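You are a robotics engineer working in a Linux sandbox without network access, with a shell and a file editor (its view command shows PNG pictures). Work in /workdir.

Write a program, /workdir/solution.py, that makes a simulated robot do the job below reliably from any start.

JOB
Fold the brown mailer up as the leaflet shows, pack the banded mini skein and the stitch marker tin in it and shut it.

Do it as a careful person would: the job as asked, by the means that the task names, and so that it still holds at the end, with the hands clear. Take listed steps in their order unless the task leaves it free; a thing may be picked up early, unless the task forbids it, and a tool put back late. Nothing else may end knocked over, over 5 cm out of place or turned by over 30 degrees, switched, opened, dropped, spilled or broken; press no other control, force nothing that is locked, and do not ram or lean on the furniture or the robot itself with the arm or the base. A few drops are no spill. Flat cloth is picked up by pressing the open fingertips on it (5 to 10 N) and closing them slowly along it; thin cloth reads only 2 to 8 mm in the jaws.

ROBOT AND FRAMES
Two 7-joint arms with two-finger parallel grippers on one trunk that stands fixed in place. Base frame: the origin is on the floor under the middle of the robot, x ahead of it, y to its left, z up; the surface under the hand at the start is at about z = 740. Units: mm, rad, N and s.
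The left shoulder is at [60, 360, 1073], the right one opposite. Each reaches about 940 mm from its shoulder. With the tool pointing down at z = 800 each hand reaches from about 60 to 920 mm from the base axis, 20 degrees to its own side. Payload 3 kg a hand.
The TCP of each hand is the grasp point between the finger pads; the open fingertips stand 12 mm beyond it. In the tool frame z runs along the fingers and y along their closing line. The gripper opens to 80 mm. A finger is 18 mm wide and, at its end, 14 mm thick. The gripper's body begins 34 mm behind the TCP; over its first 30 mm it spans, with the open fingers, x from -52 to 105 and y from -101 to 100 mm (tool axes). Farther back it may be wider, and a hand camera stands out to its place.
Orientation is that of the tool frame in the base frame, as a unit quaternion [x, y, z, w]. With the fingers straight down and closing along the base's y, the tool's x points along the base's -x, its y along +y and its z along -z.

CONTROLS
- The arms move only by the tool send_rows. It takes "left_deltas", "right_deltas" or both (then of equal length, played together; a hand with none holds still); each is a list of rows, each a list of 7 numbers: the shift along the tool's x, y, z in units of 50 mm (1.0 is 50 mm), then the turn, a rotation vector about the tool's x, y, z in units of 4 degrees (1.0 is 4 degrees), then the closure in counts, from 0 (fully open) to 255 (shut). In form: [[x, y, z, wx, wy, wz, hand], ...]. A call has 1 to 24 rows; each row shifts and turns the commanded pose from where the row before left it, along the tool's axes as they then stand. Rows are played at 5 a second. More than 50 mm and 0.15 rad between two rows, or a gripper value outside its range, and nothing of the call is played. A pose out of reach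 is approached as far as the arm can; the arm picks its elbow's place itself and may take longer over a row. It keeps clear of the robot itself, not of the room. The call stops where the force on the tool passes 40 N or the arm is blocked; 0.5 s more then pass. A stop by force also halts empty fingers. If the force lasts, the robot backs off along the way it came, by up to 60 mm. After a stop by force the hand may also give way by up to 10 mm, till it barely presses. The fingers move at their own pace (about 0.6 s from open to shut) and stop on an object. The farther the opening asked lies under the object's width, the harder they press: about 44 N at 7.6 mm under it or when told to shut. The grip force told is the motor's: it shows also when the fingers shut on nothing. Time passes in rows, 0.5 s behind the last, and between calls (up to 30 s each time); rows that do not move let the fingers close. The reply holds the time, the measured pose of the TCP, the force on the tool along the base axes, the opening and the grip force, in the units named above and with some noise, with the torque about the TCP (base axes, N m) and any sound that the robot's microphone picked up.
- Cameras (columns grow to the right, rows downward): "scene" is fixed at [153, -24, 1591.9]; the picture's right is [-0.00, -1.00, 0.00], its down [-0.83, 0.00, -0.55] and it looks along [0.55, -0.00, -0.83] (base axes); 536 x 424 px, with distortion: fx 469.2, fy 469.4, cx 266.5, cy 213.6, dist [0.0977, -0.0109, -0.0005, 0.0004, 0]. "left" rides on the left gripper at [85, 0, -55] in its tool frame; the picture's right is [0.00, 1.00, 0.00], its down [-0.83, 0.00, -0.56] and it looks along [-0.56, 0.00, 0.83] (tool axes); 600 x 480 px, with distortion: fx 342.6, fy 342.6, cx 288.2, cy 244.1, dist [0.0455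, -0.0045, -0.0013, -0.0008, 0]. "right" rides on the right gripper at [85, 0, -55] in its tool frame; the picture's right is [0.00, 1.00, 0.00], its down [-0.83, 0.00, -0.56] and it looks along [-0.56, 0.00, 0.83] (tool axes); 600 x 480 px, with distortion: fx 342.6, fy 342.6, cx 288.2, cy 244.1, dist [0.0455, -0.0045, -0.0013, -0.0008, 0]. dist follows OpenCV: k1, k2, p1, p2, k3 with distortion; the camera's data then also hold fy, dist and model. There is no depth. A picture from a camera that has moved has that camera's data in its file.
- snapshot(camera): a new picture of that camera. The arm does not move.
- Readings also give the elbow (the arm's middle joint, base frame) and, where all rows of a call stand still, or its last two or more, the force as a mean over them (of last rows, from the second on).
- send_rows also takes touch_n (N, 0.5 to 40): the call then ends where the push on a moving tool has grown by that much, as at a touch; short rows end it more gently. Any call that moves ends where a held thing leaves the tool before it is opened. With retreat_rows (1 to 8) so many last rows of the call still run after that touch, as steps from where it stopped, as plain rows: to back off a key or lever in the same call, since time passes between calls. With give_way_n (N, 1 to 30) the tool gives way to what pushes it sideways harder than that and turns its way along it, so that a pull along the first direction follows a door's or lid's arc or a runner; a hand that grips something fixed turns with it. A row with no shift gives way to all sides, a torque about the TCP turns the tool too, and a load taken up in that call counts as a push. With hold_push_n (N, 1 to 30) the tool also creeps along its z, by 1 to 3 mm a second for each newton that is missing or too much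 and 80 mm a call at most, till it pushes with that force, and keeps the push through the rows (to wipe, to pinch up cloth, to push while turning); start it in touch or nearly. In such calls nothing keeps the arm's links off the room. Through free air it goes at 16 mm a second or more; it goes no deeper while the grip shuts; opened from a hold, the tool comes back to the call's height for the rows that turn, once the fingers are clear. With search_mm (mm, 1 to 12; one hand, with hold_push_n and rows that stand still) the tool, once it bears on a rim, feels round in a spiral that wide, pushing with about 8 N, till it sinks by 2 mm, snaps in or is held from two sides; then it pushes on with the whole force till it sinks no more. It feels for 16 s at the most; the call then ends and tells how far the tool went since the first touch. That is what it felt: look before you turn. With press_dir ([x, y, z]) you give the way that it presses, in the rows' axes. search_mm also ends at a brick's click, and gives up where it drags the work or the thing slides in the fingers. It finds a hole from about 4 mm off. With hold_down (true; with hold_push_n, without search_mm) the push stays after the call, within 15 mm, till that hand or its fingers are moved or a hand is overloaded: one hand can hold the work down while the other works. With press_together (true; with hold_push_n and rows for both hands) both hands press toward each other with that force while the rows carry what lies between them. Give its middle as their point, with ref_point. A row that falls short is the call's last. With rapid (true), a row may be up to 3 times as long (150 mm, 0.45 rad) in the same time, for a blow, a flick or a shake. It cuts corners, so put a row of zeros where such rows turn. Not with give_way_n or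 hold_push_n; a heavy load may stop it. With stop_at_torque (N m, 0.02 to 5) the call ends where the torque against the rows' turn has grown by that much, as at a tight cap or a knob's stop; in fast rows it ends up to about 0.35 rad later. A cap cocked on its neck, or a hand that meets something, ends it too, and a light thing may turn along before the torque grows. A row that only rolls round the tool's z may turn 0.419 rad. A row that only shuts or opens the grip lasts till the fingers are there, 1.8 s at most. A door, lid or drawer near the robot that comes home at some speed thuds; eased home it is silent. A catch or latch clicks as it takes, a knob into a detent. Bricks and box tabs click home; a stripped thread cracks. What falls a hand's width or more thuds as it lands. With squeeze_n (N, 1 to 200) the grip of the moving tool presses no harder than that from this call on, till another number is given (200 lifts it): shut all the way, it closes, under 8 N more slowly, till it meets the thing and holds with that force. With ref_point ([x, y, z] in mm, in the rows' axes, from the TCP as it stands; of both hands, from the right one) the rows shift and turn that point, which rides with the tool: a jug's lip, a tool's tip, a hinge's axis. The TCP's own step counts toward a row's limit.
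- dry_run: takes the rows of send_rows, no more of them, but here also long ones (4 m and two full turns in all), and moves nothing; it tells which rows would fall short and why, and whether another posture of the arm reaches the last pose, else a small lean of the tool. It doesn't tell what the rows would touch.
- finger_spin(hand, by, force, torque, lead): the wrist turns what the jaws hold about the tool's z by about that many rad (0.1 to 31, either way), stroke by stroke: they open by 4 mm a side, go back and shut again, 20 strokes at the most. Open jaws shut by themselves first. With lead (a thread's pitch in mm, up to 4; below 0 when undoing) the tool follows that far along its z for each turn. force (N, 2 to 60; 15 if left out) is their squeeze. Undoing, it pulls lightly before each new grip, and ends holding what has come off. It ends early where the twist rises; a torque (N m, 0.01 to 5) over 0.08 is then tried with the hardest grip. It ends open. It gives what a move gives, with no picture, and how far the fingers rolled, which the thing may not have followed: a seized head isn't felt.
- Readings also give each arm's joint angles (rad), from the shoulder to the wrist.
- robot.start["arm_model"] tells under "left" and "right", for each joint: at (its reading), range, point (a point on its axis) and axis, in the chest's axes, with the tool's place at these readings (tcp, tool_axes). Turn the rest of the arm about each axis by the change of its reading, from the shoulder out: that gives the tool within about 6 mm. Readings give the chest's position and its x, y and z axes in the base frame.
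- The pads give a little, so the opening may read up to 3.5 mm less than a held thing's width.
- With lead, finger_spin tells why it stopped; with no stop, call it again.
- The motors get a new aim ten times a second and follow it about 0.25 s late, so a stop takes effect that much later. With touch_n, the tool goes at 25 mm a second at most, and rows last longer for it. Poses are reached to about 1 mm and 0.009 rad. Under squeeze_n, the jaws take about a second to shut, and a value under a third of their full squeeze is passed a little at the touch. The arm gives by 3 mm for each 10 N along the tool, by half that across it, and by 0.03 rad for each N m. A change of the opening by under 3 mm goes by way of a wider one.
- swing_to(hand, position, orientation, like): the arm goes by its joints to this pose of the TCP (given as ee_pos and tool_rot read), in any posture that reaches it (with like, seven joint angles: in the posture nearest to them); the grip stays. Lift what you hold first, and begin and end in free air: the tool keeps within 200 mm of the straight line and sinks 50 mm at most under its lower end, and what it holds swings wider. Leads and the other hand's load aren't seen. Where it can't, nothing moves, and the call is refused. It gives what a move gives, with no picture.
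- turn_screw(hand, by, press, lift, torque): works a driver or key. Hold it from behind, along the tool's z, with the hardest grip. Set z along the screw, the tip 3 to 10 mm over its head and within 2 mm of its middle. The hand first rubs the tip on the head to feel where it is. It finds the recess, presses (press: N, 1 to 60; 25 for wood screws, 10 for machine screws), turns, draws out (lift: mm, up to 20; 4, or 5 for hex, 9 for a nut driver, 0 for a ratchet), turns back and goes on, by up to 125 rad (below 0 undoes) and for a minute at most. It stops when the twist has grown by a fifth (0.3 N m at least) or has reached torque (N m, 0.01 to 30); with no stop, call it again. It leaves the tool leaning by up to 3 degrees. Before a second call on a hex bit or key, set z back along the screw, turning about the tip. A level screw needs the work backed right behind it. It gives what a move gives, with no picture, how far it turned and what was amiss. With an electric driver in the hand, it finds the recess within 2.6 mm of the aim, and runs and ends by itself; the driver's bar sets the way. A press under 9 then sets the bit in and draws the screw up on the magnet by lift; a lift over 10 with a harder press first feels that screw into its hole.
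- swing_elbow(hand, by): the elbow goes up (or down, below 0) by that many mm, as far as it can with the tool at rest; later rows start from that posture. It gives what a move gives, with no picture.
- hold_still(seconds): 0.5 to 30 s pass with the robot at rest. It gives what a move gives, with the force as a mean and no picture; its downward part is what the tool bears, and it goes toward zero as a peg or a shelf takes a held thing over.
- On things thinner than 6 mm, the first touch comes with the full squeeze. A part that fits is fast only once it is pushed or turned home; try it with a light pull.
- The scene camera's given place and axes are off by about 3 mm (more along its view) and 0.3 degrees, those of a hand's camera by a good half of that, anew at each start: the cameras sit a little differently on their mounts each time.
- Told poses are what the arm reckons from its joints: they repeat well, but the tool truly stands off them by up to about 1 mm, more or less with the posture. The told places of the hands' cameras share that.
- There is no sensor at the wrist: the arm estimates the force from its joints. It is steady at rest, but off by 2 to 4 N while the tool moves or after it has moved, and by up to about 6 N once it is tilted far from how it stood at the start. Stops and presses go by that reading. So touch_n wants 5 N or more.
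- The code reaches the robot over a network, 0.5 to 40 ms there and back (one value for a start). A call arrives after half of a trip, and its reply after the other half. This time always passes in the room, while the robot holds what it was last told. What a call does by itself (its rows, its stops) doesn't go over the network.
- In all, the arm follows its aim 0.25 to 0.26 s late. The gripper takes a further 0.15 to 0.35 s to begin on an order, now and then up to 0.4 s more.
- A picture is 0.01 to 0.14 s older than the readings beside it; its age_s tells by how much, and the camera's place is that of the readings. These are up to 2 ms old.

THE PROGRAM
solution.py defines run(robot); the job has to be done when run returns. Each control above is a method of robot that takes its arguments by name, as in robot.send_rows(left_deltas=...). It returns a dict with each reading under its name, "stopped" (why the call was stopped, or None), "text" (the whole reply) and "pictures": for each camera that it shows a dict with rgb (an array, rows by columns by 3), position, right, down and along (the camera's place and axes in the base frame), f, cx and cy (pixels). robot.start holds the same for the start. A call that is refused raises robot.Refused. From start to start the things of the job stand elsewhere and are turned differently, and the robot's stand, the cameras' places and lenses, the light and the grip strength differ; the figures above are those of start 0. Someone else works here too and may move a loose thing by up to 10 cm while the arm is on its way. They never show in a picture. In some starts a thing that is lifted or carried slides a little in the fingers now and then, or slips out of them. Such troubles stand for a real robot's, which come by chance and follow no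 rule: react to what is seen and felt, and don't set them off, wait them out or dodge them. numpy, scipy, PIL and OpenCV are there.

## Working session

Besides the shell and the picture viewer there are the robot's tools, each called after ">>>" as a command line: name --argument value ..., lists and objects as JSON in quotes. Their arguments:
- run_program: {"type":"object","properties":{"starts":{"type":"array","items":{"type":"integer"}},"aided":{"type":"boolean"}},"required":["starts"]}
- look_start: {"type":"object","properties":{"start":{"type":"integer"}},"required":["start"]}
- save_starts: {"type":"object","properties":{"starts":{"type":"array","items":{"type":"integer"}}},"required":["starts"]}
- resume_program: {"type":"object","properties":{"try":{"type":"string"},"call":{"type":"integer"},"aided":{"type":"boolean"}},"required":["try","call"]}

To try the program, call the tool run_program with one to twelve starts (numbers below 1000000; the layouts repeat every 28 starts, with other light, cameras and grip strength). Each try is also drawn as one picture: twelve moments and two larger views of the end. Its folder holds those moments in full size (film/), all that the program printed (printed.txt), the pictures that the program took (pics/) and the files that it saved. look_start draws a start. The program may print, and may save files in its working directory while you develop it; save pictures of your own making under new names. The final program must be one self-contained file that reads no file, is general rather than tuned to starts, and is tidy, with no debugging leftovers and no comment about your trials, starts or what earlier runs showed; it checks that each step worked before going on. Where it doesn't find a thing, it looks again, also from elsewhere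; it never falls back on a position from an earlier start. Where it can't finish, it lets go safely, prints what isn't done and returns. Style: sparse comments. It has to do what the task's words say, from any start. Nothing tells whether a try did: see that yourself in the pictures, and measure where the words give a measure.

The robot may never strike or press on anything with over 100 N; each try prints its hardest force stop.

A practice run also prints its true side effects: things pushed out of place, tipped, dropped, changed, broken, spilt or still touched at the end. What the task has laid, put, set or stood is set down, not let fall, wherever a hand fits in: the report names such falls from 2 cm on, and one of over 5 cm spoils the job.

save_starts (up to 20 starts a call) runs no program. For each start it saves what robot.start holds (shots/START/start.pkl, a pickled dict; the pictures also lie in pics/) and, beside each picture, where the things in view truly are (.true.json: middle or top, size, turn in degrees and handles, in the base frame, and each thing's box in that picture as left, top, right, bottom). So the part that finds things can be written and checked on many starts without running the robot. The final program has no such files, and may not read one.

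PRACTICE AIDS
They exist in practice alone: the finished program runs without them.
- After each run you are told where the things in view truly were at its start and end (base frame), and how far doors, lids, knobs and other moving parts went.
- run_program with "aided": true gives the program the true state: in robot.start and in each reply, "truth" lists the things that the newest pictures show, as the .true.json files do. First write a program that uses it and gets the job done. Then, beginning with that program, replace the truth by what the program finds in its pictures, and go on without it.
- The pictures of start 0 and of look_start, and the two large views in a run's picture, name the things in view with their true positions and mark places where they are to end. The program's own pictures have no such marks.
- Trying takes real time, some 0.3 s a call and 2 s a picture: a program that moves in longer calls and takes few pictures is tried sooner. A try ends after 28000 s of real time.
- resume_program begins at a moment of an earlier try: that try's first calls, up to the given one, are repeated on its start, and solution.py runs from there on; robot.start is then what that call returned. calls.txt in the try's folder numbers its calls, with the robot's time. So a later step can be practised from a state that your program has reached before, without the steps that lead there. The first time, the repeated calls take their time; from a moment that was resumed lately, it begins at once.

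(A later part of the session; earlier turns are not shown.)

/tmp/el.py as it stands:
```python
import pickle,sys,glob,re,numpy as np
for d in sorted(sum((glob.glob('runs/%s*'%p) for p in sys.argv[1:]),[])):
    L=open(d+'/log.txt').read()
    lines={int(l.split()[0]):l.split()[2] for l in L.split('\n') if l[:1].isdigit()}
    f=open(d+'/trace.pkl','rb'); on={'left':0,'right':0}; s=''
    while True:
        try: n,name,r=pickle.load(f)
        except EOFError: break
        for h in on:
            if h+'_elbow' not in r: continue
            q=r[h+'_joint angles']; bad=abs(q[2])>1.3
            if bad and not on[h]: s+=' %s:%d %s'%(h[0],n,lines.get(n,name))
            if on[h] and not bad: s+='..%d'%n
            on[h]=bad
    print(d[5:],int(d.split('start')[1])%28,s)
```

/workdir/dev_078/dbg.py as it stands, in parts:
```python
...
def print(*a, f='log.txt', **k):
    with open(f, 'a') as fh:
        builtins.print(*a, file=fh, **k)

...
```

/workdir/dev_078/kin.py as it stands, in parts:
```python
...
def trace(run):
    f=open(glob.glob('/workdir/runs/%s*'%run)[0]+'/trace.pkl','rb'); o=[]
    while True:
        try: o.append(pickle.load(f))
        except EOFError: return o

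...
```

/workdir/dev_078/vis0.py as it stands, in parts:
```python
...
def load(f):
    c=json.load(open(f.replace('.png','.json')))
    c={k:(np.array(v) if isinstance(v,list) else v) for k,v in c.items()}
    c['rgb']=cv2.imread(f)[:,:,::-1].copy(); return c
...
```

>>> run_program --starts '[333490,485524,260492,627845,888723,159999,113760,536057]'

```text
start 333490: the program ran to its end; ended at 502 s after 256 calls; force stops 1, the hardest at 40 N; side effects: none; picture: runs/086_start333490/film.png
truly, at the start (base frame, mm): brown mailer middle [411.0, 291.0, 741.0], turned -53.0 degrees; banded mini skein middle [412.0, 589.0, 752.0], turned -20.0 degrees; brown mailer inside top [414.0, 294.0, 743.0], turned -53.0 degrees; stitch marker tin middle [389.0, 12.0, 749.0], turned 51.0 degrees; brown mailer right inner wall middle [531.0, 132.0, 741.0], turned to 0.0 degrees (shut 90.0, open 0.0); brown mailer right wall top middle [509.0, 160.0, 741.0], turned to 0.0 degrees (shut 90.0, open 0.0); brown mailer right outer wall middle [487.0, 190.0, 741.0], turned to -0.0 degrees (shut 90.0, open 0.0); brown mailer right front ear middle [411.0, 149.0, 741.0], turned to -0.0 degrees (shut 90.0, open 0.0); brown mailer right back ear middle [548.0, 252.0, 741.0], turned to 0.0 degrees (shut 90.0, open 0.0); mailer leaflet middle [792.0, 218.0, 873.0], turned -91.0 degrees; brown mailer left inner wall middle [290.0, 451.0, 741.0], turned to 0.0 degrees (shut 90.0, open 0.0); brown mailer left back ear middle [411.0, 434.0, 741.0], turned to 0.0 degrees (shut 90.0, open 0.0); brown mailer left lid wing middle [485.0, 481.0, 741.0], turned to 0.0 degrees (shut 90.0, open 0.0); brown mailer left wall top middle [312.0, 422.0, 741.0], turned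 to 0.0 degrees (shut 90.0, open 0.0); brown mailer left outer wall middle [334.0, 393.0, 741.0], turned to -0.0 degrees (shut 90.0, open 0.0); brown mailer right lid wing middle [613.0, 310.0, 741.0], turned to 0.0 degrees (shut 90.0, open 0.0)
truly, at the end (base frame, mm): brown mailer middle [357.0, 136.0, 793.0], turned -103.0 degrees; banded mini skein middle [412.0, 589.0, 752.0], turned -20.0 degrees; brown mailer inside top [360.0, 135.0, 790.0], turned -103.0 degrees; stitch marker tin middle [709.0, 492.0, 749.0], turned 51.0 degrees; brown mailer left wall top middle [439.0, 256.0, 810.0], turned to 33.9 degrees (shut 90.0, open 0.0); brown mailer left front ear middle [398.0, 219.0, 832.0], turned to 89.4 degrees (shut 90.0, open 0.0); brown mailer left inner wall middle [447.0, 223.0, 815.0], turned to 71.6 degrees (shut 90.0, open 0.0); brown mailer left outer wall middle [407.0, 242.0, 801.0], turned to 51.8 degrees (shut 90.0, open 0.0); brown mailer right front ear middle [358.0, 44.0, 832.0], turned to 91.8 degrees (shut 90.0, open 0.0); brown mailer front wall middle [372.0, 133.0, 855.0], turned to 89.4 degrees (shut 90.0, open 0.0); brown mailer left back ear middle [424.0, 216.0, 767.0], turned to 82.1 degrees (shut 90.0, open 0.0); brown mailer right inner wall middle [323.0, -60.0, 797.0], turned to 14.0 degrees (shut 90.0, open 0.0); brown mailer right lid wing middle [466.0, 2.0, 744.0], turned to 1.3 degrees (shut 90.0, open 0.0); brown mailer right wall top middle [322.0, -24.0, 794.0], turned to 0.9 degrees (shut 90.0, open 0.0); brown mailer right outer wall middle [330.0, 12.0, 793.0], turned to 1.1 degrees (shut 90.0, open 0.0); brown mailer right back ear middle [383.0, 34.0, 767.0], turned to 80.5 degrees (shut 90.0, open 0.0)
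truly, parts that move: brown mailer right inner wall turns from 90 (shut) to 0 (open) degrees: 0 at the start, -0.1 to 14 on the way, 14 at the end; brown mailer right wall top turns from 90 (shut) to 0 (open) degrees: 0 at the start, -0.4 to 0.9 on the way, 0.9 at the end; brown mailer right outer wall turns from 90 (shut) to 0 (open) degrees: -0 at the start, -0.1 to 1.1 on the way, 1.1 at the end; brown mailer right front ear turns from 90 (shut) to 0 (open) degrees: -0 at the start, -39.8 to 157.9 on the way, 91.8 at the end; brown mailer right back ear turns from 90 (shut) to 0 (open) degrees: 0 at the start, -0.7 to 139.5 on the way, 80.5 at the end; brown mailer left inner wall turns from 90 (shut) to 0 (open) degrees: 0 at the start, 0 to 129.5 on the way, 71.6 at the end; brown mailer left back ear turns from 90 (shut) to 0 (open) degrees: 0 at the start, -0.7 to 141.4 on the way, 82.1 at the end; brown mailer left lid wing turns from 90 (shut) to 0 (open) degrees: 0 at the start, 0 to 0.1 on the way, -0 at the end
Hitch: out of reach: row 9 (row 9: the arm would meet the other arm; short by 5.0 mm and 0.0 rad)
Hitch: stopped in row 11 (left hand): the force on the tool passed its limit at 40 N (the readings are from after the stop); the commanded pose is now
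Not done: locking the first side and all that follows it (the mailer cannot be made out in the pictures).

start 485524: the program ran to its end; ended at 780 s after 384 calls; force stops 0; side effects: none; picture: runs/086_start485524/film.png
truly, at the start (base frame, mm): brown mailer middle [440.0, 86.0, 741.0], turned -94.0 degrees; banded mini skein middle [376.0, 385.0, 752.0], turned -9.0 degrees; brown mailer inside top [444.0, 86.0, 743.0], turned -94.0 degrees; brown mailer left inner wall middle [454.0, 286.0, 741.0], turned to 0.0 degrees (shut 90.0, open 0.0); brown mailer left wall top middle [451.0, 250.0, 741.0], turned to 0.0 degrees (shut 90.0, open 0.0); brown mailer left outer wall middle [449.0, 213.0, 741.0], turned to -0.0 degrees (shut 90.0, open 0.0); brown mailer left front ear middle [362.0, 206.0, 741.0], turned to -0.0 degrees (shut 90.0, open 0.0); brown mailer right lid wing middle [606.0, -32.0, 741.0], turned to 0.0 degrees (shut 90.0, open 0.0); brown mailer left back ear middle [534.0, 194.0, 741.0], turned to 0.0 degrees (shut 90.0, open 0.0); mailer leaflet middle [842.0, 40.0, 873.0], turned -90.0 degrees; brown mailer right back ear middle [518.0, -33.0, 741.0], turned to 0.0 degrees (shut 90.0, open 0.0); brown mailer left lid wing middle [620.0, 181.0, 741.0], turned to 0.0 degrees (shut 90.0, open 0.0); brown mailer front wall middle [353.0, 92.0, 741.0], turned to 0.0 degrees (shut 90.0, open 0.0); brown mailer back wall middle [528.0, 80.0, 741.0], turned to -0.0 degrees (shut 90.0, open 0.0); brown mailer tuck flap middle [695.0, 69.0, 741.0], turned to -0.0 degrees (shut 90.0, open 0.0); pink toddler t-shirt middle [430.0, 572.0, 762.0], its own corners (two of the hem, then the upper outer ends) [[486.0, 618.0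, 756.0], [483.0, 586.0, 741.0], [427.0, 601.0, 741.0], [484.0, 469.0, 741.0]], the middle of its top edge [396.0, 556.0, 744.0], 23% lying open
truly, at the end (base frame, mm): brown mailer left wall top middle [473.0, 201.0, 809.0], turned to 88.8 degrees (shut 90.0, open 0.0); brown mailer right wall top middle [510.0, 25.0, 809.0], turned to 89.6 degrees (shut 90.0, open 0.0); brown mailer left lid wing middle [478.0, 193.0, 782.0], turned to 93.2 degrees (shut 90.0, open 0.0); brown mailer left outer wall middle [472.0, 204.0, 775.0], turned to 89.6 degrees (shut 90.0, open 0.0); brown mailer left inner wall middle [473.0, 197.0, 776.0], turned to 90.6 degrees (shut 90.0, open 0.0); brown mailer right outer wall middle [511.0, 21.0, 775.0], turned to 89.6 degrees (shut 90.0, open 0.0); brown mailer right lid wing middle [512.0, 35.0, 782.0], turned to 93.7 degrees (shut 90.0, open 0.0); brown mailer right inner wall middle [509.0, 28.0, 776.0], turned to 89.8 degrees (shut 90.0, open 0.0); brown mailer lid middle [494.0, 113.0, 806.0], turned to 93.4 degrees (shut 90.0, open 0.0); brown mailer front wall middle [438.0, 102.0, 775.0], turned to 89.8 degrees (shut 90.0, open 0.0); brown mailer tuck flap middle [442.0, 102.0, 774.0], turned to 86.0 degrees (shut 90.0, open 0.0); brown mailer back wall middle [545.0, 124.0, 775.0], turned to 89.0 degrees (shut 90.0, open 0.0); pink toddler t-shirt middle [430.0, 572.0, 762.0], its own corners (two of the hem, then the upper outer ends) [[486.0, 618.0, 756.0], [483.0, 586.0, 741.0], [427.0, 601.0, 741.0], [484.0, 469.0, 741.0]], the middle of its top edge [396.0, 556.0, 744.0], 23% lying open; mailer leaflet middle [842.0, 40.0, 873.0], turned -90.0 degrees; folded toddler t-shirt middle [655.0, 561.0, 770.0], turned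 -89.0 degrees
truly, parts that move: brown mailer left inner wall turns from 90 (shut) to 0 (open) degrees: 0 at the start, 0 to 129.6 on the way, 90.6 at the end; brown mailer left wall top turns from 90 (shut) to 0 (open) degrees: 0 at the start, -4.2 to 90.4 on the way, 88.8 at the end; brown mailer left outer wall turns from 90 (shut) to 0 (open) degrees: -0 at the start, -0 to 90.5 on the way, 89.6 at the end; brown mailer left front ear turns from 90 (shut) to 0 (open) degrees: -0 at the start, -42.5 to 155.7 on the way, 89.5 at the end; brown mailer right lid wing turns from 90 (shut) to 0 (open) degrees: 0 at the start, 0 to 159.8 on the way, 93.7 at the end; brown mailer left back ear turns from 90 (shut) to 0 (open) degrees: 0 at the start, -0.3 to 143.1 on the way, 89.5 at the end; brown mailer right back ear turns from 90 (shut) to 0 (open) degrees: 0 at the start, -0.3 to 140.2 on the way, 89.5 at the end; brown mailer left lid wing turns from 90 (shut) to 0 (open) degrees: 0 at the start, -1 to 159.1 on the way, 93.2 at the end
The mailer is folded, packed and shut.

start 260492: the program ran to its end; ended at 752 s after 367 calls; force stops 0; side effects: banded mini skein was let fall 3 cm into its place; picture: runs/086_start260492/film.png
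truly, at the start (base frame, mm): brown mailer middle [430.0, 338.0, 741.0], turned -91.0 degrees; banded mini skein middle [571.0, 609.0, 752.0], turned 75.0 degrees; brown mailer inside top [434.0, 338.0, 743.0], turned -91.0 degrees; stitch marker tin middle [538.0, 140.0, 749.0], turned -126.0 degrees; brown mailer left inner wall middle [433.0, 538.0, 741.0], turned to 0.0 degrees (shut 90.0, open 0.0); brown mailer left wall top middle [432.0, 502.0, 741.0], turned to 0.0 degrees (shut 90.0, open 0.0); brown mailer left front ear middle [345.0, 454.0, 741.0], turned to -0.0 degrees (shut 90.0, open 0.0); brown mailer left outer wall middle [432.0, 465.0, 741.0], turned to -0.0 degrees (shut 90.0, open 0.0); brown mailer right inner wall middle [426.0, 138.0, 741.0], turned to 0.0 degrees (shut 90.0, open 0.0); brown mailer right wall top middle [427.0, 175.0, 741.0], turned to 0.0 degrees (shut 90.0, open 0.0); brown mailer left back ear middle [518.0, 451.0, 741.0], turned to 0.0 degrees (shut 90.0, open 0.0); brown mailer right outer wall middle [427.0, 211.0, 741.0], turned to -0.0 degrees (shut 90.0, open 0.0); brown mailer right back ear middle [514.0, 223.0, 741.0], turned to 0.0 degrees (shut 90.0, open 0.0); brown mailer front wall middle [342.0, 340.0, 741.0], turned to 0.0 degrees (shut 90.0, open 0.0); brown mailer right lid wing middle [601.0, 229.0, 741.0], turned to 0.0 degrees (shut 90.0, open 0.0); brown mailer right front ear middle [342.0, 226.0, 741.0], turned to -0.0 degrees (shut 90.0, open 0.0)
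truly, at the end (base frame, mm): brown mailer left wall top middle [477.0, 262.0, 809.0], turned to 89.3 degrees (shut 90.0, open 0.0); brown mailer right wall top middle [515.0, 85.0, 809.0], turned to 88.1 degrees (shut 90.0, open 0.0); brown mailer left lid wing middle [482.0, 253.0, 782.0], turned to 92.8 degrees (shut 90.0, open 0.0); brown mailer left outer wall middle [476.0, 265.0, 775.0], turned to 89.6 degrees (shut 90.0, open 0.0); brown mailer left inner wall middle [478.0, 258.0, 776.0], turned to 90.1 degrees (shut 90.0, open 0.0); brown mailer right lid wing middle [516.0, 95.0, 782.0], turned to 93.0 degrees (shut 90.0, open 0.0); brown mailer right outer wall middle [515.0, 82.0, 775.0], turned to 89.6 degrees (shut 90.0, open 0.0); brown mailer right inner wall middle [514.0, 89.0, 776.0], turned to 91.3 degrees (shut 90.0, open 0.0); brown mailer lid middle [498.0, 174.0, 807.0], turned to 92.5 degrees (shut 90.0, open 0.0); brown mailer tuck flap middle [447.0, 163.0, 775.0], turned to 86.9 degrees (shut 90.0, open 0.0); brown mailer front wall middle [443.0, 162.0, 775.0], turned to 89.8 degrees (shut 90.0, open 0.0); brown mailer back wall middle [549.0, 185.0, 775.0], turned to 89.2 degrees (shut 90.0, open 0.0)
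truly, parts that move: brown mailer left inner wall turns from 90 (shut) to 0 (open) degrees: 0 at the start, 0 to 128 on the way, 90.1 at the end; brown mailer left wall top turns from 90 (shut) to 0 (open) degrees: 0 at the start, -4 to 90.8 on the way, 89.3 at the end; brown mailer left front ear turns from 90 (shut) to 0 (open) degrees: -0 at the start, -40.2 to 155.9 on the way, 89.5 at the end; brown mailer left outer wall turns from 90 (shut) to 0 (open) degrees: -0 at the start, -0 to 90.5 on the way, 89.6 at the end; brown mailer right inner wall turns from 90 (shut) to 0 (open) degrees: 0 at the start, 0 to 119.6 on the way, 91.3 at the end; brown mailer right wall top turns from 90 (shut) to 0 (open) degrees: 0 at the start, -3.8 to 89.9 on the way, 88.1 at the end; brown mailer left back ear turns from 90 (shut) to 0 (open) degrees: 0 at the start, -2.5 to 142.4 on the way, 89.5 at the end; brown mailer right outer wall turns from 90 (shut) to 0 (open) degrees: -0 at the start, -0.2 to 90.5 on the way, 89.6 at the end
The mailer is folded, packed and shut.

start 627845: the program ran to its end; ended at 744 s after 368 calls; force stops 0; side effects: banded mini skein was let fall 3 cm into its place; picture: runs/086_start627845/film.png
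truly, at the start (base frame, mm): brown mailer middle [622.0, 98.0, 741.0], turned -135.0 degrees; banded mini skein middle [867.0, 324.0, 752.0], turned 120.0 degrees; brown mailer inside top [625.0, 95.0, 743.0], turned -135.0 degrees; stitch marker tin middle [538.0, -152.0, 749.0], turned 73.0 degrees; brown mailer left front ear middle [643.0, 239.0, 741.0], turned to -0.0 degrees (shut 90.0, open 0.0); brown mailer right back ear middle [601.0, -43.0, 741.0], turned to 0.0 degrees (shut 90.0, open 0.0); brown mailer right lid wing middle [667.0, -100.0, 741.0], turned to 0.0 degrees (shut 90.0, open 0.0); brown mailer front wall middle [561.0, 160.0, 741.0], turned to 0.0 degrees (shut 90.0, open 0.0); brown mailer right inner wall middle [479.0, -42.0, 741.0], turned to 0.0 degrees (shut 90.0, open 0.0); brown mailer right wall top middle [505.0, -17.0, 741.0], turned to 0.0 degrees (shut 90.0, open 0.0); brown mailer left outer wall middle [713.0, 187.0, 741.0], turned to -0.0 degrees (shut 90.0, open 0.0); brown mailer left wall top middle [739.0, 213.0, 741.0], turned to 0.0 degrees (shut 90.0, open 0.0); brown mailer right outer wall middle [532.0, 9.0, 741.0], turned to -0.0 degrees (shut 90.0, open 0.0); brown mailer left inner wall middle [765.0, 238.0, 741.0], turned to 0.0 degrees (shut 90.0, open 0.0); brown mailer lid middle [744.0, -26.0, 741.0], turned to -0.0 degrees (shut 90.0, open 0.0); brown mailer back wall middle [684.0, 36.0, 741.0], turned to -0.0 degrees (shut 90.0, open 0.0)
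truly, at the end (base frame, mm): brown mailer right wall top middle [484.0, -144.0, 809.0], turned to 89.6 degrees (shut 90.0, open 0.0); brown mailer left wall top middle [515.0, 33.0, 809.0], turned to 89.4 degrees (shut 90.0, open 0.0); brown mailer right lid wing middle [487.0, -136.0, 782.0], turned to 92.0 degrees (shut 90.0, open 0.0); brown mailer right outer wall middle [483.0, -148.0, 775.0], turned to 89.6 degrees (shut 90.0, open 0.0); brown mailer right inner wall middle [485.0, -141.0, 776.0], turned to 89.8 degrees (shut 90.0, open 0.0); brown mailer left lid wing middle [515.0, 24.0, 782.0], turned to 93.0 degrees (shut 90.0, open 0.0); brown mailer left outer wall middle [516.0, 37.0, 775.0], turned to 89.6 degrees (shut 90.0, open 0.0); brown mailer left inner wall middle [515.0, 30.0, 776.0], turned to 90.0 degrees (shut 90.0, open 0.0); brown mailer lid middle [500.0, -56.0, 807.0], turned to 91.1 degrees (shut 90.0, open 0.0); brown mailer tuck flap middle [449.0, -47.0, 775.0], turned to 88.6 degrees (shut 90.0, open 0.0); brown mailer front wall middle [446.0, -46.0, 775.0], turned to 89.6 degrees (shut 90.0, open 0.0); brown mailer back wall middle [552.0, -65.0, 775.0], turned to 90.8 degrees (shut 90.0, open 0.0)
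truly, parts that move: brown mailer left front ear turns from 90 (shut) to 0 (open) degrees: -0 at the start, -40 to 158.5 on the way, 89.5 at the end; brown mailer right back ear turns from 90 (shut) to 0 (open) degrees: 0 at the start, 0 to 139.3 on the way, 89.5 at the end; brown mailer right lid wing turns from 90 (shut) to 0 (open) degrees: 0 at the start, -0.7 to 157.1 on the way, 92 at the end; brown mailer front wall turns from 90 (shut) to 0 (open) degrees: 0 at the start, -0.1 to 151.2 on the way, 89.6 at the end; brown mailer right inner wall turns from 90 (shut) to 0 (open) degrees: 0 at the start, 0 to 111.3 on the way, 89.8 at the end; brown mailer right wall top turns from 90 (shut) to 0 (open) degrees: 0 at the start, -4 to 95.3 on the way, 89.6 at the end; brown mailer left outer wall turns from 90 (shut) to 0 (open) degrees: -0 at the start, -0 to 90.5 on the way, 89.6 at the end; brown mailer left wall top turns from 90 (shut) to 0 (open) degrees: 0 at the start, -4.1 to 91 on the way, 89.4 at the end
The mailer is folded, packed and shut.

start 888723: the program ran to its end; ended at 826 s after 415 calls; force stops 1, the hardest at 40 N; side effects: none; picture: runs/086_start888723/film.png
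truly, at the start (base frame, mm): brown mailer middle [547.0, -39.0, 741.0], turned -96.0 degrees; banded mini skein middle [528.0, 254.0, 752.0], turned 178.0 degrees; brown mailer inside top [551.0, -39.0, 743.0], turned -96.0 degrees; stitch marker tin middle [652.0, -283.0, 749.0], turned 158.0 degrees; brown mailer left inner wall middle [567.0, 160.0, 741.0], turned to 0.0 degrees (shut 90.0, open 0.0); brown mailer left wall top middle [564.0, 124.0, 741.0], turned to 0.0 degrees (shut 90.0, open 0.0); brown mailer left outer wall middle [560.0, 88.0, 741.0], turned to -0.0 degrees (shut 90.0, open 0.0); brown mailer right inner wall middle [526.0, -238.0, 741.0], turned to 0.0 degrees (shut 90.0, open 0.0); brown mailer left back ear middle [644.0, 66.0, 741.0], turned to 0.0 degrees (shut 90.0, open 0.0); brown mailer right wall top middle [530.0, -202.0, 741.0], turned to 0.0 degrees (shut 90.0, open 0.0); brown mailer left front ear middle [473.0, 83.0, 741.0], turned to -0.0 degrees (shut 90.0, open 0.0); brown mailer right front ear middle [449.0, -143.0, 741.0], turned to -0.0 degrees (shut 90.0, open 0.0); brown mailer right outer wall middle [534.0, -165.0, 741.0], turned to -0.0 degrees (shut 90.0, open 0.0); pink toddler t-shirt middle [530.0, 473.0, 762.0], its own corners (two of the hem, then the upper outer ends) [[586.0, 518.0, 756.0], [583.0, 487.0, 741.0], [527.0, 501.0, 741.0], [584.0, 369.0, 741.0]], the middle of its top edge [495.0, 457.0, 744.0], 23% lying open; brown mailer left lid wing middle [730.0, 50.0, 741.0], turned to 0.0 degrees (shut 90.0, open 0.0); folded toddler t-shirt middle [755.0, 461.0, 770.0], turned -89.0 degrees
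truly, at the end (base frame, mm): brown mailer right wall top middle [477.0, -240.0, 809.0], turned to 89.2 degrees (shut 90.0, open 0.0); brown mailer left wall top middle [511.0, -63.0, 809.0], turned to 86.9 degrees (shut 90.0, open 0.0); brown mailer right lid wing middle [482.0, -232.0, 782.0], turned to 93.2 degrees (shut 90.0, open 0.0); brown mailer right outer wall middle [477.0, -244.0, 775.0], turned to 89.6 degrees (shut 90.0, open 0.0); brown mailer right inner wall middle [478.0, -237.0, 776.0], turned to 90.2 degrees (shut 90.0, open 0.0); brown mailer left lid wing middle [512.0, -72.0, 782.0], turned to 91.6 degrees (shut 90.0, open 0.0); brown mailer left outer wall middle [511.0, -60.0, 775.0], turned to 89.6 degrees (shut 90.0, open 0.0); brown mailer left inner wall middle [510.0, -67.0, 776.0], turned to 92.5 degrees (shut 90.0, open 0.0); brown mailer lid middle [496.0, -152.0, 807.0], turned to 92.3 degrees (shut 90.0, open 0.0); brown mailer tuck flap middle [444.0, -142.0, 775.0], turned to 87.2 degrees (shut 90.0, open 0.0); brown mailer front wall middle [441.0, -142.0, 775.0], turned to 89.7 degrees (shut 90.0, open 0.0); brown mailer back wall middle [547.0, -162.0, 775.0], turned to 89.6 degrees (shut 90.0, open 0.0)
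truly, parts that move: brown mailer left inner wall turns from 90 (shut) to 0 (open) degrees: 0 at the start, 0 to 128.8 on the way, 92.5 at the end; brown mailer left wall top turns from 90 (shut) to 0 (open) degrees: 0 at the start, -4 to 89.4 on the way, 86.9 at the end; brown mailer left outer wall turns from 90 (shut) to 0 (open) degrees: -0 at the start, -0 to 90.5 on the way, 89.6 at the end; brown mailer right inner wall turns from 90 (shut) to 0 (open) degrees: 0 at the start, 0 to 130.9 on the way, 90.2 at the end; brown mailer left back ear turns from 90 (shut) to 0 (open) degrees: 0 at the start, -1.9 to 142.3 on the way, 89.5 at the end; brown mailer right wall top turns from 90 (shut) to 0 (open) degrees: 0 at the start, -4 to 90.7 on the way, 89.2 at the end; brown mailer left front ear turns from 90 (shut) to 0 (open) degrees: -0 at the start, -33 to 158.4 on the way, 89.5 at the end; brown mailer right front ear turns from 90 (shut) to 0 (open) degrees: -0 at the start, -33 to 159 on the way, 89.5 at the end
Hitch: the skein was moved
Hitch: the skein was moved
Hitch: out of reach: row 7 (row 7: joint 6 at its end (1 is at the shoulder); short by 5.0 mm and 0.0 rad)
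The mailer is folded, packed and shut.

start 159999: the program ran to its end; ended at 831 s after 403 calls; force stops 1, the hardest at 40 N; side effects: none; picture: runs/086_start159999/film.png
truly, at the start (base frame, mm): brown mailer middle [659.0, -144.0, 741.0], turned 122.0 degrees; banded mini skein middle [882.0, 65.0, 752.0], turned -137.0 degrees; brown mailer inside top [656.0, -146.0, 743.0], turned 122.0 degrees; stitch marker tin middle [368.0, -337.0, 749.0], turned 52.0 degrees; brown mailer tuck flap middle [443.0, -281.0, 741.0], turned to -0.0 degrees (shut 90.0, open 0.0); brown mailer left lid wing middle [570.0, -327.0, 741.0], turned to 0.0 degrees (shut 90.0, open 0.0); brown mailer lid middle [513.0, -237.0, 741.0], turned to -0.0 degrees (shut 90.0, open 0.0); brown mailer left back ear middle [647.0, -287.0, 741.0], turned to 0.0 degrees (shut 90.0, open 0.0); brown mailer back wall middle [585.0, -191.0, 741.0], turned to -0.0 degrees (shut 90.0, open 0.0); brown mailer right lid wing middle [455.0, -147.0, 741.0], turned to 0.0 degrees (shut 90.0, open 0.0); brown mailer right back ear middle [525.0, -94.0, 741.0], turned to 0.0 degrees (shut 90.0, open 0.0); brown mailer left outer wall middle [727.0, -251.0, 741.0], turned to -0.0 degrees (shut 90.0, open 0.0); brown mailer left wall top middle [747.0, -283.0, 741.0], turned to 0.0 degrees (shut 90.0, open 0.0); brown mailer left inner wall middle [766.0, -313.0, 741.0], turned to 0.0 degrees (shut 90.0, open 0.0)
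truly, at the end (base frame, mm): brown mailer right wall top middle [481.0, -242.0, 809.0], turned to 89.3 degrees (shut 90.0, open 0.0); brown mailer left wall top middle [513.0, -64.0, 809.0], turned to 90.1 degrees (shut 90.0, open 0.0); brown mailer right lid wing middle [485.0, -233.0, 782.0], turned to 92.7 degrees (shut 90.0, open 0.0); brown mailer right outer wall middle [480.0, -245.0, 775.0], turned to 89.6 degrees (shut 90.0, open 0.0); brown mailer right inner wall middle [481.0, -238.0, 776.0], turned to 90.1 degrees (shut 90.0, open 0.0); brown mailer left lid wing middle [514.0, -74.0, 782.0], turned to 93.0 degrees (shut 90.0, open 0.0); brown mailer left outer wall middle [514.0, -61.0, 775.0], turned to 89.6 degrees (shut 90.0, open 0.0); brown mailer left inner wall middle [513.0, -68.0, 776.0], turned to 89.3 degrees (shut 90.0, open 0.0); brown mailer lid middle [499.0, -153.0, 807.0], turned to 91.9 degrees (shut 90.0, open 0.0); brown mailer tuck flap middle [447.0, -144.0, 776.0], turned to 87.6 degrees (shut 90.0, open 0.0); brown mailer front wall middle [444.0, -143.0, 775.0], turned to 89.7 degrees (shut 90.0, open 0.0); brown mailer back wall middle [550.0, -163.0, 775.0], turned to 89.7 degrees (shut 90.0, open 0.0)
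truly, parts that move: brown mailer tuck flap turns from 90 (shut) to 0 (open) degrees: -0 at the start, -10.1 to 116.2 on the way, 87.6 at the end; brown mailer left lid wing turns from 90 (shut) to 0 (open) degrees: 0 at the start, 0 to 158.7 on the way, 93 at the end; brown mailer lid turns from 90 (shut) to 0 (open) degrees: -0 at the start, -15.8 to 91.9 on the way, 91.9 at the end; brown mailer left back ear turns from 90 (shut) to 0 (open) degrees: 0 at the start, -0.6 to 143.5 on the way, 89.5 at the end; brown mailer back wall turns from 90 (shut) to 0 (open) degrees: -0 at the start, -0 to 134.7 on the way, 89.7 at the end; brown mailer right lid wing turns from 90 (shut) to 0 (open) degrees: 0 at the start, -1.5 to 158.5 on the way, 92.7 at the end; brown mailer right back ear turns from 90 (shut) to 0 (open) degrees: 0 at the start, -0.6 to 139.1 on the way, 89.5 at the end; brown mailer left outer wall turns from 90 (shut) to 0 (open) degrees: -0 at the start, -0 to 90.4 on the way, 89.6 at the end
The mailer is folded, packed and shut.

start 113760: the program ran to its end; ended at 773 s after 375 calls; force stops 0; side effects: none; picture: runs/086_start113760/film.png
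truly, at the start (base frame, mm): brown mailer middle [547.0, -104.0, 741.0], turned -166.0 degrees; banded mini skein middle [827.0, 85.0, 752.0], turned -93.0 degrees; brown mailer inside top [548.0, -108.0, 743.0], turned -166.0 degrees; stitch marker tin middle [316.0, -321.0, 749.0], turned -131.0 degrees; brown mailer right lid wing middle [486.0, -298.0, 741.0], turned to 0.0 degrees (shut 90.0, open 0.0); brown mailer lid middle [590.0, -272.0, 741.0], turned to -0.0 degrees (shut 90.0, open 0.0); brown mailer tuck flap middle [610.0, -352.0, 741.0], turned to -0.0 degrees (shut 90.0, open 0.0); brown mailer right back ear middle [458.0, -215.0, 741.0], turned to 0.0 degrees (shut 90.0, open 0.0); brown mailer back wall middle [568.0, -189.0, 741.0], turned to -0.0 degrees (shut 90.0, open 0.0); brown mailer left lid wing middle [693.0, -245.0, 741.0], turned to 0.0 degrees (shut 90.0, open 0.0); brown mailer right outer wall middle [424.0, -135.0, 741.0], turned to -0.0 degrees (shut 90.0, open 0.0); brown mailer left front ear middle [636.0, 8.0, 741.0], turned to -0.0 degrees (shut 90.0, open 0.0); brown mailer left back ear middle [678.0, -159.0, 741.0], turned to 0.0 degrees (shut 90.0, open 0.0); brown mailer front wall middle [525.0, -19.0, 741.0], turned to 0.0 degrees (shut 90.0, open 0.0); brown mailer left outer wall middle [670.0, -72.0, 741.0], turned to -0.0 degrees (shut 90.0, open 0.0); brown mailer left wall top middle [705.0, -63.0, 741.0], turned to 0.0 degrees (shut 90.0, open 0.0)
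truly, at the end (base frame, mm): brown mailer right wall top middle [478.0, -244.0, 809.0], turned to 90.1 degrees (shut 90.0, open 0.0); brown mailer left wall top middle [508.0, -66.0, 809.0], turned to 90.3 degrees (shut 90.0, open 0.0); brown mailer right lid wing middle [484.0, -236.0, 782.0], turned to 93.3 degrees (shut 90.0, open 0.0); brown mailer right outer wall middle [477.0, -248.0, 775.0], turned to 89.6 degrees (shut 90.0, open 0.0); brown mailer left lid wing middle [511.0, -77.0, 782.0], turned to 93.6 degrees (shut 90.0, open 0.0); brown mailer left outer wall middle [509.0, -63.0, 775.0], turned to 89.6 degrees (shut 90.0, open 0.0); brown mailer right inner wall middle [479.0, -240.0, 776.0], turned to 89.3 degrees (shut 90.0, open 0.0); brown mailer left inner wall middle [508.0, -70.0, 776.0], turned to 89.1 degrees (shut 90.0, open 0.0); brown mailer lid middle [497.0, -156.0, 807.0], turned to 93.5 degrees (shut 90.0, open 0.0); brown mailer tuck flap middle [444.0, -147.0, 775.0], turned to 85.8 degrees (shut 90.0, open 0.0); brown mailer front wall middle [440.0, -146.0, 775.0], turned to 89.9 degrees (shut 90.0, open 0.0); brown mailer back wall middle [547.0, -165.0, 775.0], turned to 88.2 degrees (shut 90.0, open 0.0)
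truly, parts that move: brown mailer right lid wing turns from 90 (shut) to 0 (open) degrees: 0 at the start, -0.6 to 159.2 on the way, 93.3 at the end; brown mailer lid turns from 90 (shut) to 0 (open) degrees: -0 at the start, -17.4 to 93.6 on the way, 93.5 at the end; brown mailer tuck flap turns from 90 (shut) to 0 (open) degrees: -0 at the start, -10.9 to 116.2 on the way, 85.8 at the end; brown mailer right back ear turns from 90 (shut) to 0 (open) degrees: 0 at the start, -1.7 to 139.5 on the way, 89.5 at the end; brown mailer back wall turns from 90 (shut) to 0 (open) degrees: -0 at the start, -0 to 135.7 on the way, 88.2 at the end; brown mailer left lid wing turns from 90 (shut) to 0 (open) degrees: 0 at the start, 0 to 159.9 on the way, 93.6 at the end; brown mailer right outer wall turns from 90 (shut) to 0 (open) degrees: -0 at the start, -0 to 90.9 on the way, 89.6 at the end; brown mailer left front ear turns from 90 (shut) to 0 (open) degrees: -0 at the start, -31 to 158.8 on the way, 89.5 at the end
The mailer is folded, packed and shut.

start 536057: the program ran to its end; ended at 744 s after 360 calls; force stops 0; side effects: none; picture: runs/086_start536057/film.png
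truly, at the start (base frame, mm): brown mailer middle [642.0, 58.0, 741.0], turned -165.0 degrees; banded mini skein middle [840.0, 354.0, 752.0], turned 66.0 degrees; brown mailer inside top [643.0, 54.0, 743.0], turned -165.0 degrees; stitch marker tin middle [535.0, -246.0, 749.0], turned 104.0 degrees; brown mailer right lid wing middle [584.0, -137.0, 741.0], turned to 0.0 degrees (shut 90.0, open 0.0); brown mailer tuck flap middle [708.0, -189.0, 741.0], turned to -0.0 degrees (shut 90.0, open 0.0); brown mailer lid middle [687.0, -110.0, 741.0], turned to -0.0 degrees (shut 90.0, open 0.0); brown mailer right back ear middle [554.0, -55.0, 741.0], turned to 0.0 degrees (shut 90.0, open 0.0); brown mailer back wall middle [665.0, -27.0, 741.0], turned to -0.0 degrees (shut 90.0, open 0.0); mailer leaflet middle [913.0, -213.0, 873.0], turned -131.0 degrees; brown mailer left lid wing middle [790.0, -82.0, 741.0], turned to 0.0 degrees (shut 90.0, open 0.0); brown mailer right outer wall middle [519.0, 25.0, 741.0], turned to -0.0 degrees (shut 90.0, open 0.0); brown mailer right wall top middle [484.0, 15.0, 741.0], turned to 0.0 degrees (shut 90.0, open 0.0); brown mailer left back ear middle [774.0, 4.0, 741.0], turned to 0.0 degrees (shut 90.0, open 0.0); brown mailer right inner wall middle [449.0, 6.0, 741.0], turned to 0.0 degrees (shut 90.0, open 0.0); brown mailer right front ear middle [510.0, 112.0, 741.0], turned to -0.0 degrees (shut 90.0, open 0.0)
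truly, at the end (base frame, mm): brown mailer right wall top middle [483.0, -141.0, 809.0], turned to 89.9 degrees (shut 90.0, open 0.0); brown mailer left wall top middle [515.0, 36.0, 809.0], turned to 89.7 degrees (shut 90.0, open 0.0); brown mailer right lid wing middle [487.0, -133.0, 782.0], turned to 90.7 degrees (shut 90.0, open 0.0); brown mailer right outer wall middle [482.0, -144.0, 775.0], turned to 89.6 degrees (shut 90.0, open 0.0); brown mailer right inner wall middle [483.0, -137.0, 776.0], turned to 89.5 degrees (shut 90.0, open 0.0); brown mailer left lid wing middle [516.0, 26.0, 782.0], turned to 93.3 degrees (shut 90.0, open 0.0); brown mailer left outer wall middle [516.0, 40.0, 775.0], turned to 89.6 degrees (shut 90.0, open 0.0); brown mailer left inner wall middle [514.0, 33.0, 776.0], turned to 89.7 degrees (shut 90.0, open 0.0); brown mailer lid middle [500.0, -53.0, 807.0], turned to 91.9 degrees (shut 90.0, open 0.0); brown mailer tuck flap middle [449.0, -43.0, 775.0], turned to 87.6 degrees (shut 90.0, open 0.0); brown mailer front wall middle [445.0, -43.0, 775.0], turned to 89.6 degrees (shut 90.0, open 0.0); brown mailer back wall middle [552.0, -62.0, 775.0], turned to 90.0 degrees (shut 90.0, open 0.0)
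truly, parts that move: brown mailer right lid wing turns from 90 (shut) to 0 (open) degrees: 0 at the start, -0.6 to 160.1 on the way, 90.7 at the end; brown mailer tuck flap turns from 90 (shut) to 0 (open) degrees: -0 at the start, -9.5 to 114.8 on the way, 87.6 at the end; brown mailer lid turns from 90 (shut) to 0 (open) degrees: -0 at the start, -15.8 to 91.9 on the way, 91.9 at the end; brown mailer right back ear turns from 90 (shut) to 0 (open) degrees: 0 at the start, 0 to 140.8 on the way, 89.5 at the end; brown mailer back wall turns from 90 (shut) to 0 (open) degrees: -0 at the start, -0 to 134.2 on the way, 90 at the end; brown mailer left lid wing turns from 90 (shut) to 0 (open) degrees: 0 at the start, 0 to 159.5 on the way, 93.3 at the end; brown mailer right outer wall turns from 90 (shut) to 0 (open) degrees: -0 at the start, -0 to 90.7 on the way, 89.6 at the end; brown mailer right wall top turns from 90 (shut) to 0 (open) degrees: 0 at the start, -4 to 96.4 on the way, 89.9 at the end
The mailer is folded, packed and shut.
```

```bash
cd /workdir; grep -v DRIFT runs/086_start333490/log.txt | sed -n '/STEP 4/,$p' | tail -n +12 | cut -c1-250; python3 /tmp/el.py 086
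```

```text
191 388s buckle l(445 381 44.9)w0.0 r(516 -120 46.3)w0.0  
192 390s stand l(410 317 270.0)w79.9 r(464 -70 271.0)w79.9  
LOOK  x 482 y -136 yaw -98 left inner 10 right inner 14
197 395s start_sides l(429 381 99.8)w0.0 r(495 -115 99.6)w0.0  
198 396s buckle l(449 383 3.7)w0.0 r(515 -112 4.2)w0.0  
199 401s feel_table r(515 -112 -4.5)w0.0  
200 403s feel_table r(515 -112 1.3)w0.0  
201 406s buckle l(451 372 6.4)F(-2 6 1)w0.0 r(514 -102 1.1)F(0 -8 1)w0.0  
202 410s buckle r(515 -112 6.2)w0.0  
203 411s buckle l(449 387 44.2)w0.0 r(515 -116 44.8)w0.0  
204 413s stand l(410 322 269.8)w79.9 r(461 -64 270.4)w79.5  
LOOK  x 484 y -132 yaw -98 left inner 15 right inner 15
STEP 5 locking the first side after call 208
209 418s hold_front r(436 81 38.0)w35.7  
210 420s hold_front r(436 80 38.2)w2.7  
211 420s hold_front r(432 78 38.1)w2.7  
212 424s raise_side l(444 348 14.2)w49.8  
213 428s scoop l(452 290 53.3)w50.1  
214 429s scoop l(449 307 48.7)w14.1  
215 432s scoop l(449 308 48.9)w2.7  
216 434s raise_side l(453 282 98.1)w2.7  
217 436s raise_side l(461 223 122.8)w2.7  
219 440s raise_side l(456 262 113.0)w2.7  
220 442s raise_side l(456 262 111.7)w49.8  
221 442s raise_side l(456 262 147.1)w49.8  
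222 444s roll_side l(445 336 85.8)w49.8  
223 446s roll_side l(456 259 83.3)w49.8  
224 449s roll_side l(461 229 70.5)F(1 5 5)w49.6  
225 450s roll_side l(464 201 64.5)w50.1  
226 451s roll_side r(432 78 37.9)w29.5  
227 453s roll_side r(474 -47 125.8)w79.9  
228 455s roll_side r(606 27 117.8)w79.9  
229 460s roll_side r(522 15 118.0)w79.9  
230 462s roll_side l(463 208 36.4)w33.5  
231 464s roll_side l(463 211 31.3)w26.7  
232 466s roll_side l(462 218 29.3)w11.1  
233 467s lock l(462 218 28.9)w9.0  
234 468s lock l(462 218 28.8)w8.8  
235 470s lock l(463 218 25.9)w9.2  stopped in row 11 (left hand): the force on the tool passed its limit at 40 N (the readings are from after the stop); the commande
Hitch: stopped in row 11 (left hand): the force on the tool passed its limit at 40 N (the readings are from after the stop); the commanded pose is now the measured one
236 471s let_go r(522 15 118.2)w79.9  
237 473s let_go l(463 218 26.9)w33.5  
238 476s let_go r(530 -42 282.6)w79.9  
239 480s let_go l(464 218 278.1)w33.2  
240 484s stand l(410 317 270.4)w79.7 r(464 -70 270.3)w79.9  
245 490s stand l(495 329 294.7)w79.7 r(550 -58 295.3)w79.9  
250 496s stand l(451 328 282.0)w79.7 r(506 -68 281.9)w79.9  
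LOOK  x 480 y -130 yaw -98 back 64 right outer 0 right top 0 right inner 15
255 501s let_go r(506 -68 281.8)w79.9  
256 502s let_go l(451 328 282.0)w79.7  
Not done: locking the first side and all that follows it (the mailer cannot be made out in the pictures).
086_start113760 24 
086_start159999 7 
086_start260492 8  l:263 pack..269
086_start333490 10  l:61 start_walls..75 r:92 stand..93
086_start485524 4 
086_start536057 25 
086_start627845 1 
086_start888723 3  l:257 take..261 l:276 let_go..278
```

View /workdir/runs/086_start333490/film.png

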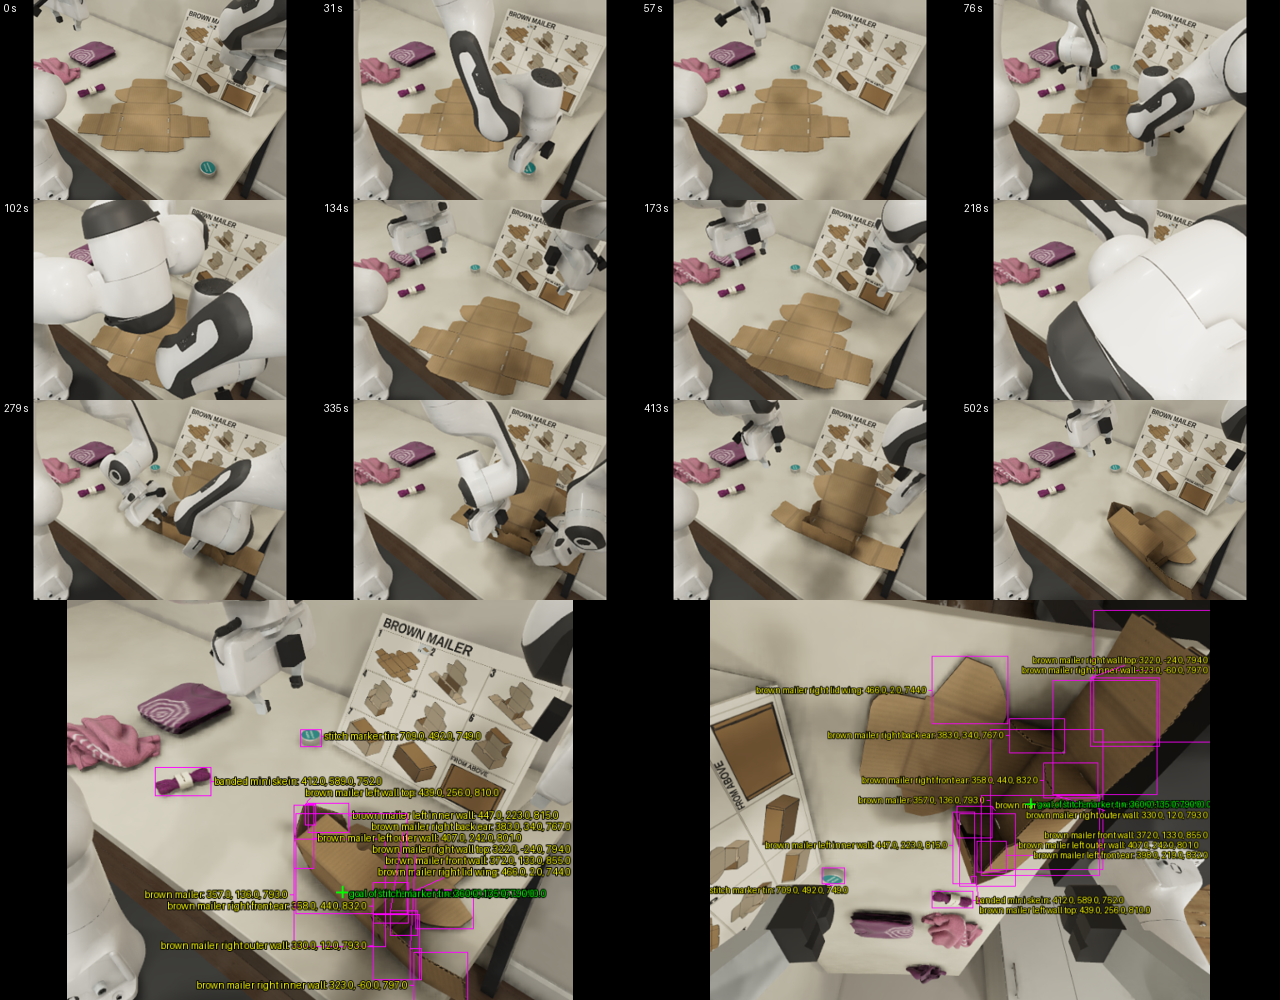

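```bash
cd /workdir; grep -H "passed its limit" runs/07[89]*/log.txt runs/08*/log.txt | grep -v Hitch | sed 's/runs.//; s/.log.txt//; s/: the force on the tool passed its limit//' | cut -c1-130; python3 - <<'E'
import pickle
f=open('/workdir/runs/086_start333490/trace.pkl','rb')
while True:
    try: n,name,r=pickle.load(f)
    except EOFError: break
    if n in (235,): print(r['text'])
    if n in (232,233,234,237,239): print(n,r['left_wrist_force'],r['left_gripper_force'])
E
for d in runs/079* runs/080* runs/086*; do echo -n "${d#runs/} "; grep -E "^[0-9]+ [0-9]+s lock|STEP [67]" $d/log.txt | grep -E "F\([-0-9]+ [-0-9]+ (2[0-9]|3[0-9])\)|limit|STEP|click" | sed -E 's/.*lock .\([-0-9]+ [-0-9]+ ([0-9.]+)\)(F\([^)]*\))?w([0-9.]+) *(heard: [a-z, ]*)?(stop)?.*/z\1 w\3 \4\5;/; s/STEP.*/|/; s/heard: //; s/click/c/g' | tr '\n' ' '; echo; done
```

```text
078_start334073:88 166s fold_front l(-23 -30 33.8)w0.0 F=132 |M 496 -152 741 y-101 t0 stopped in row 4 (right hand) at 40 N (the r
078_start54698:160 319s feel_table r(249 1 0.4)w0.0  stopped in row 11 (right hand) at 40 N (the readings are from after the stop)
078_start781797:45 81s feel_table r(-158 -79 1.0)w14.0  stopped in row 11 (right hand) at 40 N (the readings are from after the st
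079_start157928:209 413s lock l(482 258 24.0)w9.7  stopped in row 2 (left hand) at 40 N (the readings are from after the stop); th
079_start285532:154 313s feel_table r(467 -397 0.4)w11.9  stopped in row 11 (right hand) at 40 N (the readings are from after the 
079_start769362:54 89s buckle l(356 -105 61.3)w0.0 r(760 -284 63.3)w1.7  stopped in row 7 (right hand) at 40 N (the readings are f
079_start769362:67 112s buckle l(357 -108 57.1)w0.0 r(761 -284 57.8)w0.0  stopped in row 7 (right hand) at 40 N (the readings are 
080_start332342:184 375s feel_table l(446 378 0.4)w0.0  stopped in row 11 (left hand) at 40 N (the readings are from after the sto
086_start159999:235 481s lock r(482 -237 23.3)w9.7  stopped in row 2 (right hand) at 40 N (the readings are from after the stop); 
086_start333490:235 470s lock l(463 218 25.9)w9.2  stopped in row 11 (left hand) at 40 N (the readings are from after the stop); t
086_start888723:191 378s lock r(483 -238 23.5)w10.0  stopped in row 2 (right hand) at 40 N (the readings are from after the stop);
232 [-0.3, 2.5, 1.5] 28.6
233 [-1.4, 2.2, 0.5] 24.2
234 [-1.8, 1.4, -0.1] 23.9
time: 470.4
left_ee_pos: [462.6, 218.0, 777.9]
left_tool_rot: [-0.066, 0.998, 0.001, 0.003]
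left_wrist_force: [-1.2, 0.3, -1.0]
left_mean force: [-9.34, 3.42, 26.57]
left_moment: [-0.13, -0.22, -0.22]
left_width: 9.2
left_gripper_force: 4.8
left_joint angles: [0.665, 0.351, -0.246, 2.597, 0.375, 0.215, 0.199]
left_elbow: [217.2, 263.1, 1342.1]
right_ee_pos: [523.7, 5.4, 865.0]
right_tool_rot: [0.669, -0.581, -0.35, -0.304]
right_wrist_force: [-1.7, 1.6, 0.8]
right_mean force: [-1.92, 1.82, 1.29]
right_moment: [-0.07, -0.18, -0.22]
right_width: 79.9
right_gripper_force: 0.0
right_joint angles: [0.194, 0.468, 0.318, 2.145, 1.4, 0.77, -2.435]
right_elbow: [263.9, -294.0, 1319.9]
left joints allow a turn about the tool's z of: [4.887, -2.443]
chest position: [-0.1, -0.0, 1073.0]
chest axes: [[1.0, 0.0, 0.0], [0.0, 1.0, -0.0001], [0.0, 0.0001, 1.0]]
stops so far: 1, the hardest at 40 N
stopped in row 11 (left hand): the force on the tool passed its limit at 40 N (the readings are from after the stop); the commanded pose is now the measured one
237 [-0.9, 0.1, 2.1] 0.9
239 [1.1, 0.0, 0.5] 0.0
079_start157928 z25.7 w11.3 ; z24.7 w10.5 c, c; z23.8 w10.0 ; z24.0 w9.7 stop; | z26.0 w11.9 ; z23.6 w11.1 c, c; | 
079_start233621 z23.4 w9.6 c, c; | z25.6 w11.3 ; z23.3 w11.6 c, c; | 
079_start285532 z30.9 w9.6 c, c; z23.5 w9.6 ; | z23.4 w9.9 c, c; | 
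079_start617272 z23.5 w11.3 c, c; | z23.5 w9.6 c, c; | 
079_start678058 z23.4 w9.6 c, c; | z23.3 w12.0 c, c; | 
079_start745035 z25.6 w10.6 ; z24.7 w9.7 c, c; z23.4 w9.7 ; | z23.5 w10.6 c, c; | 
079_start769362 z23.7 w10.5 c, c; | z24.0 w9.9 ; z23.8 w9.5 ; z24.0 w9.5 ; z23.8 w9.5 ; z23.8 w9.5 ; | 
079_start786197 z23.2 w9.6 c, c; | z26.7 w12.2 ; z24.7 w11.8 c, c; | 
080_start215100 z23.6 w9.7 c, c; | z25.0 w13.0 ; z23.9 w11.2 c, c stopped in row ; z22.8 w11.2 ; | 
080_start332342 z25.8 w10.6 ; z23.3 w10.6 c, c; | z25.7 w10.6 ; z25.6 w9.0 c, c; z23.6 w10.9 ; | 
080_start362102 z31.0 w9.6 c, c; z24.1 w9.6 ; | z25.5 w10.8 ; z24.9 w10.0 c, c; z23.8 w10.0 ; | 
080_start558758 z24.0 w10.3 c, c; | z24.1 w10.0 c, c; | 
080_start559545 z22.8 w10.5 c, c; | z31.1 w9.4 c, c; z23.4 w9.8 ; | 
080_start61174 z23.6 w11.1 c, c; | z23.4 w10.2 c, c; | 
086_start113760 z31.1 w9.6 c, c; z23.5 w9.6 ; | z30.5 w9.6 c, c; z23.8 w9.6 ; | 
086_start159999 z25.6 w10.6 ; z24.3 w9.9 c, c; z23.2 w10.3 ; z23.3 w9.7 stop; | z23.4 w9.9 c, c; | 
086_start260492 z23.5 w10.9 c, c; | z23.5 w10.9 c, c; | 
086_start333490 z25.9 w9.2 stop; 
086_start485524 z24.0 w10.9 c, c; | z24.1 w10.1 c, c; | 
086_start536057 z23.7 w10.1 c, c; | z23.7 w9.4 c, c; | 
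086_start627845 z23.9 w10.8 c, c; | z25.5 w10.7 ; z23.4 w11.0 c, c; | 
086_start888723 z23.3 w11.5 c, c; z23.5 w10.0 stop; | z26.0 w10.7 ; z23.9 w11.5 c, c; | 
```

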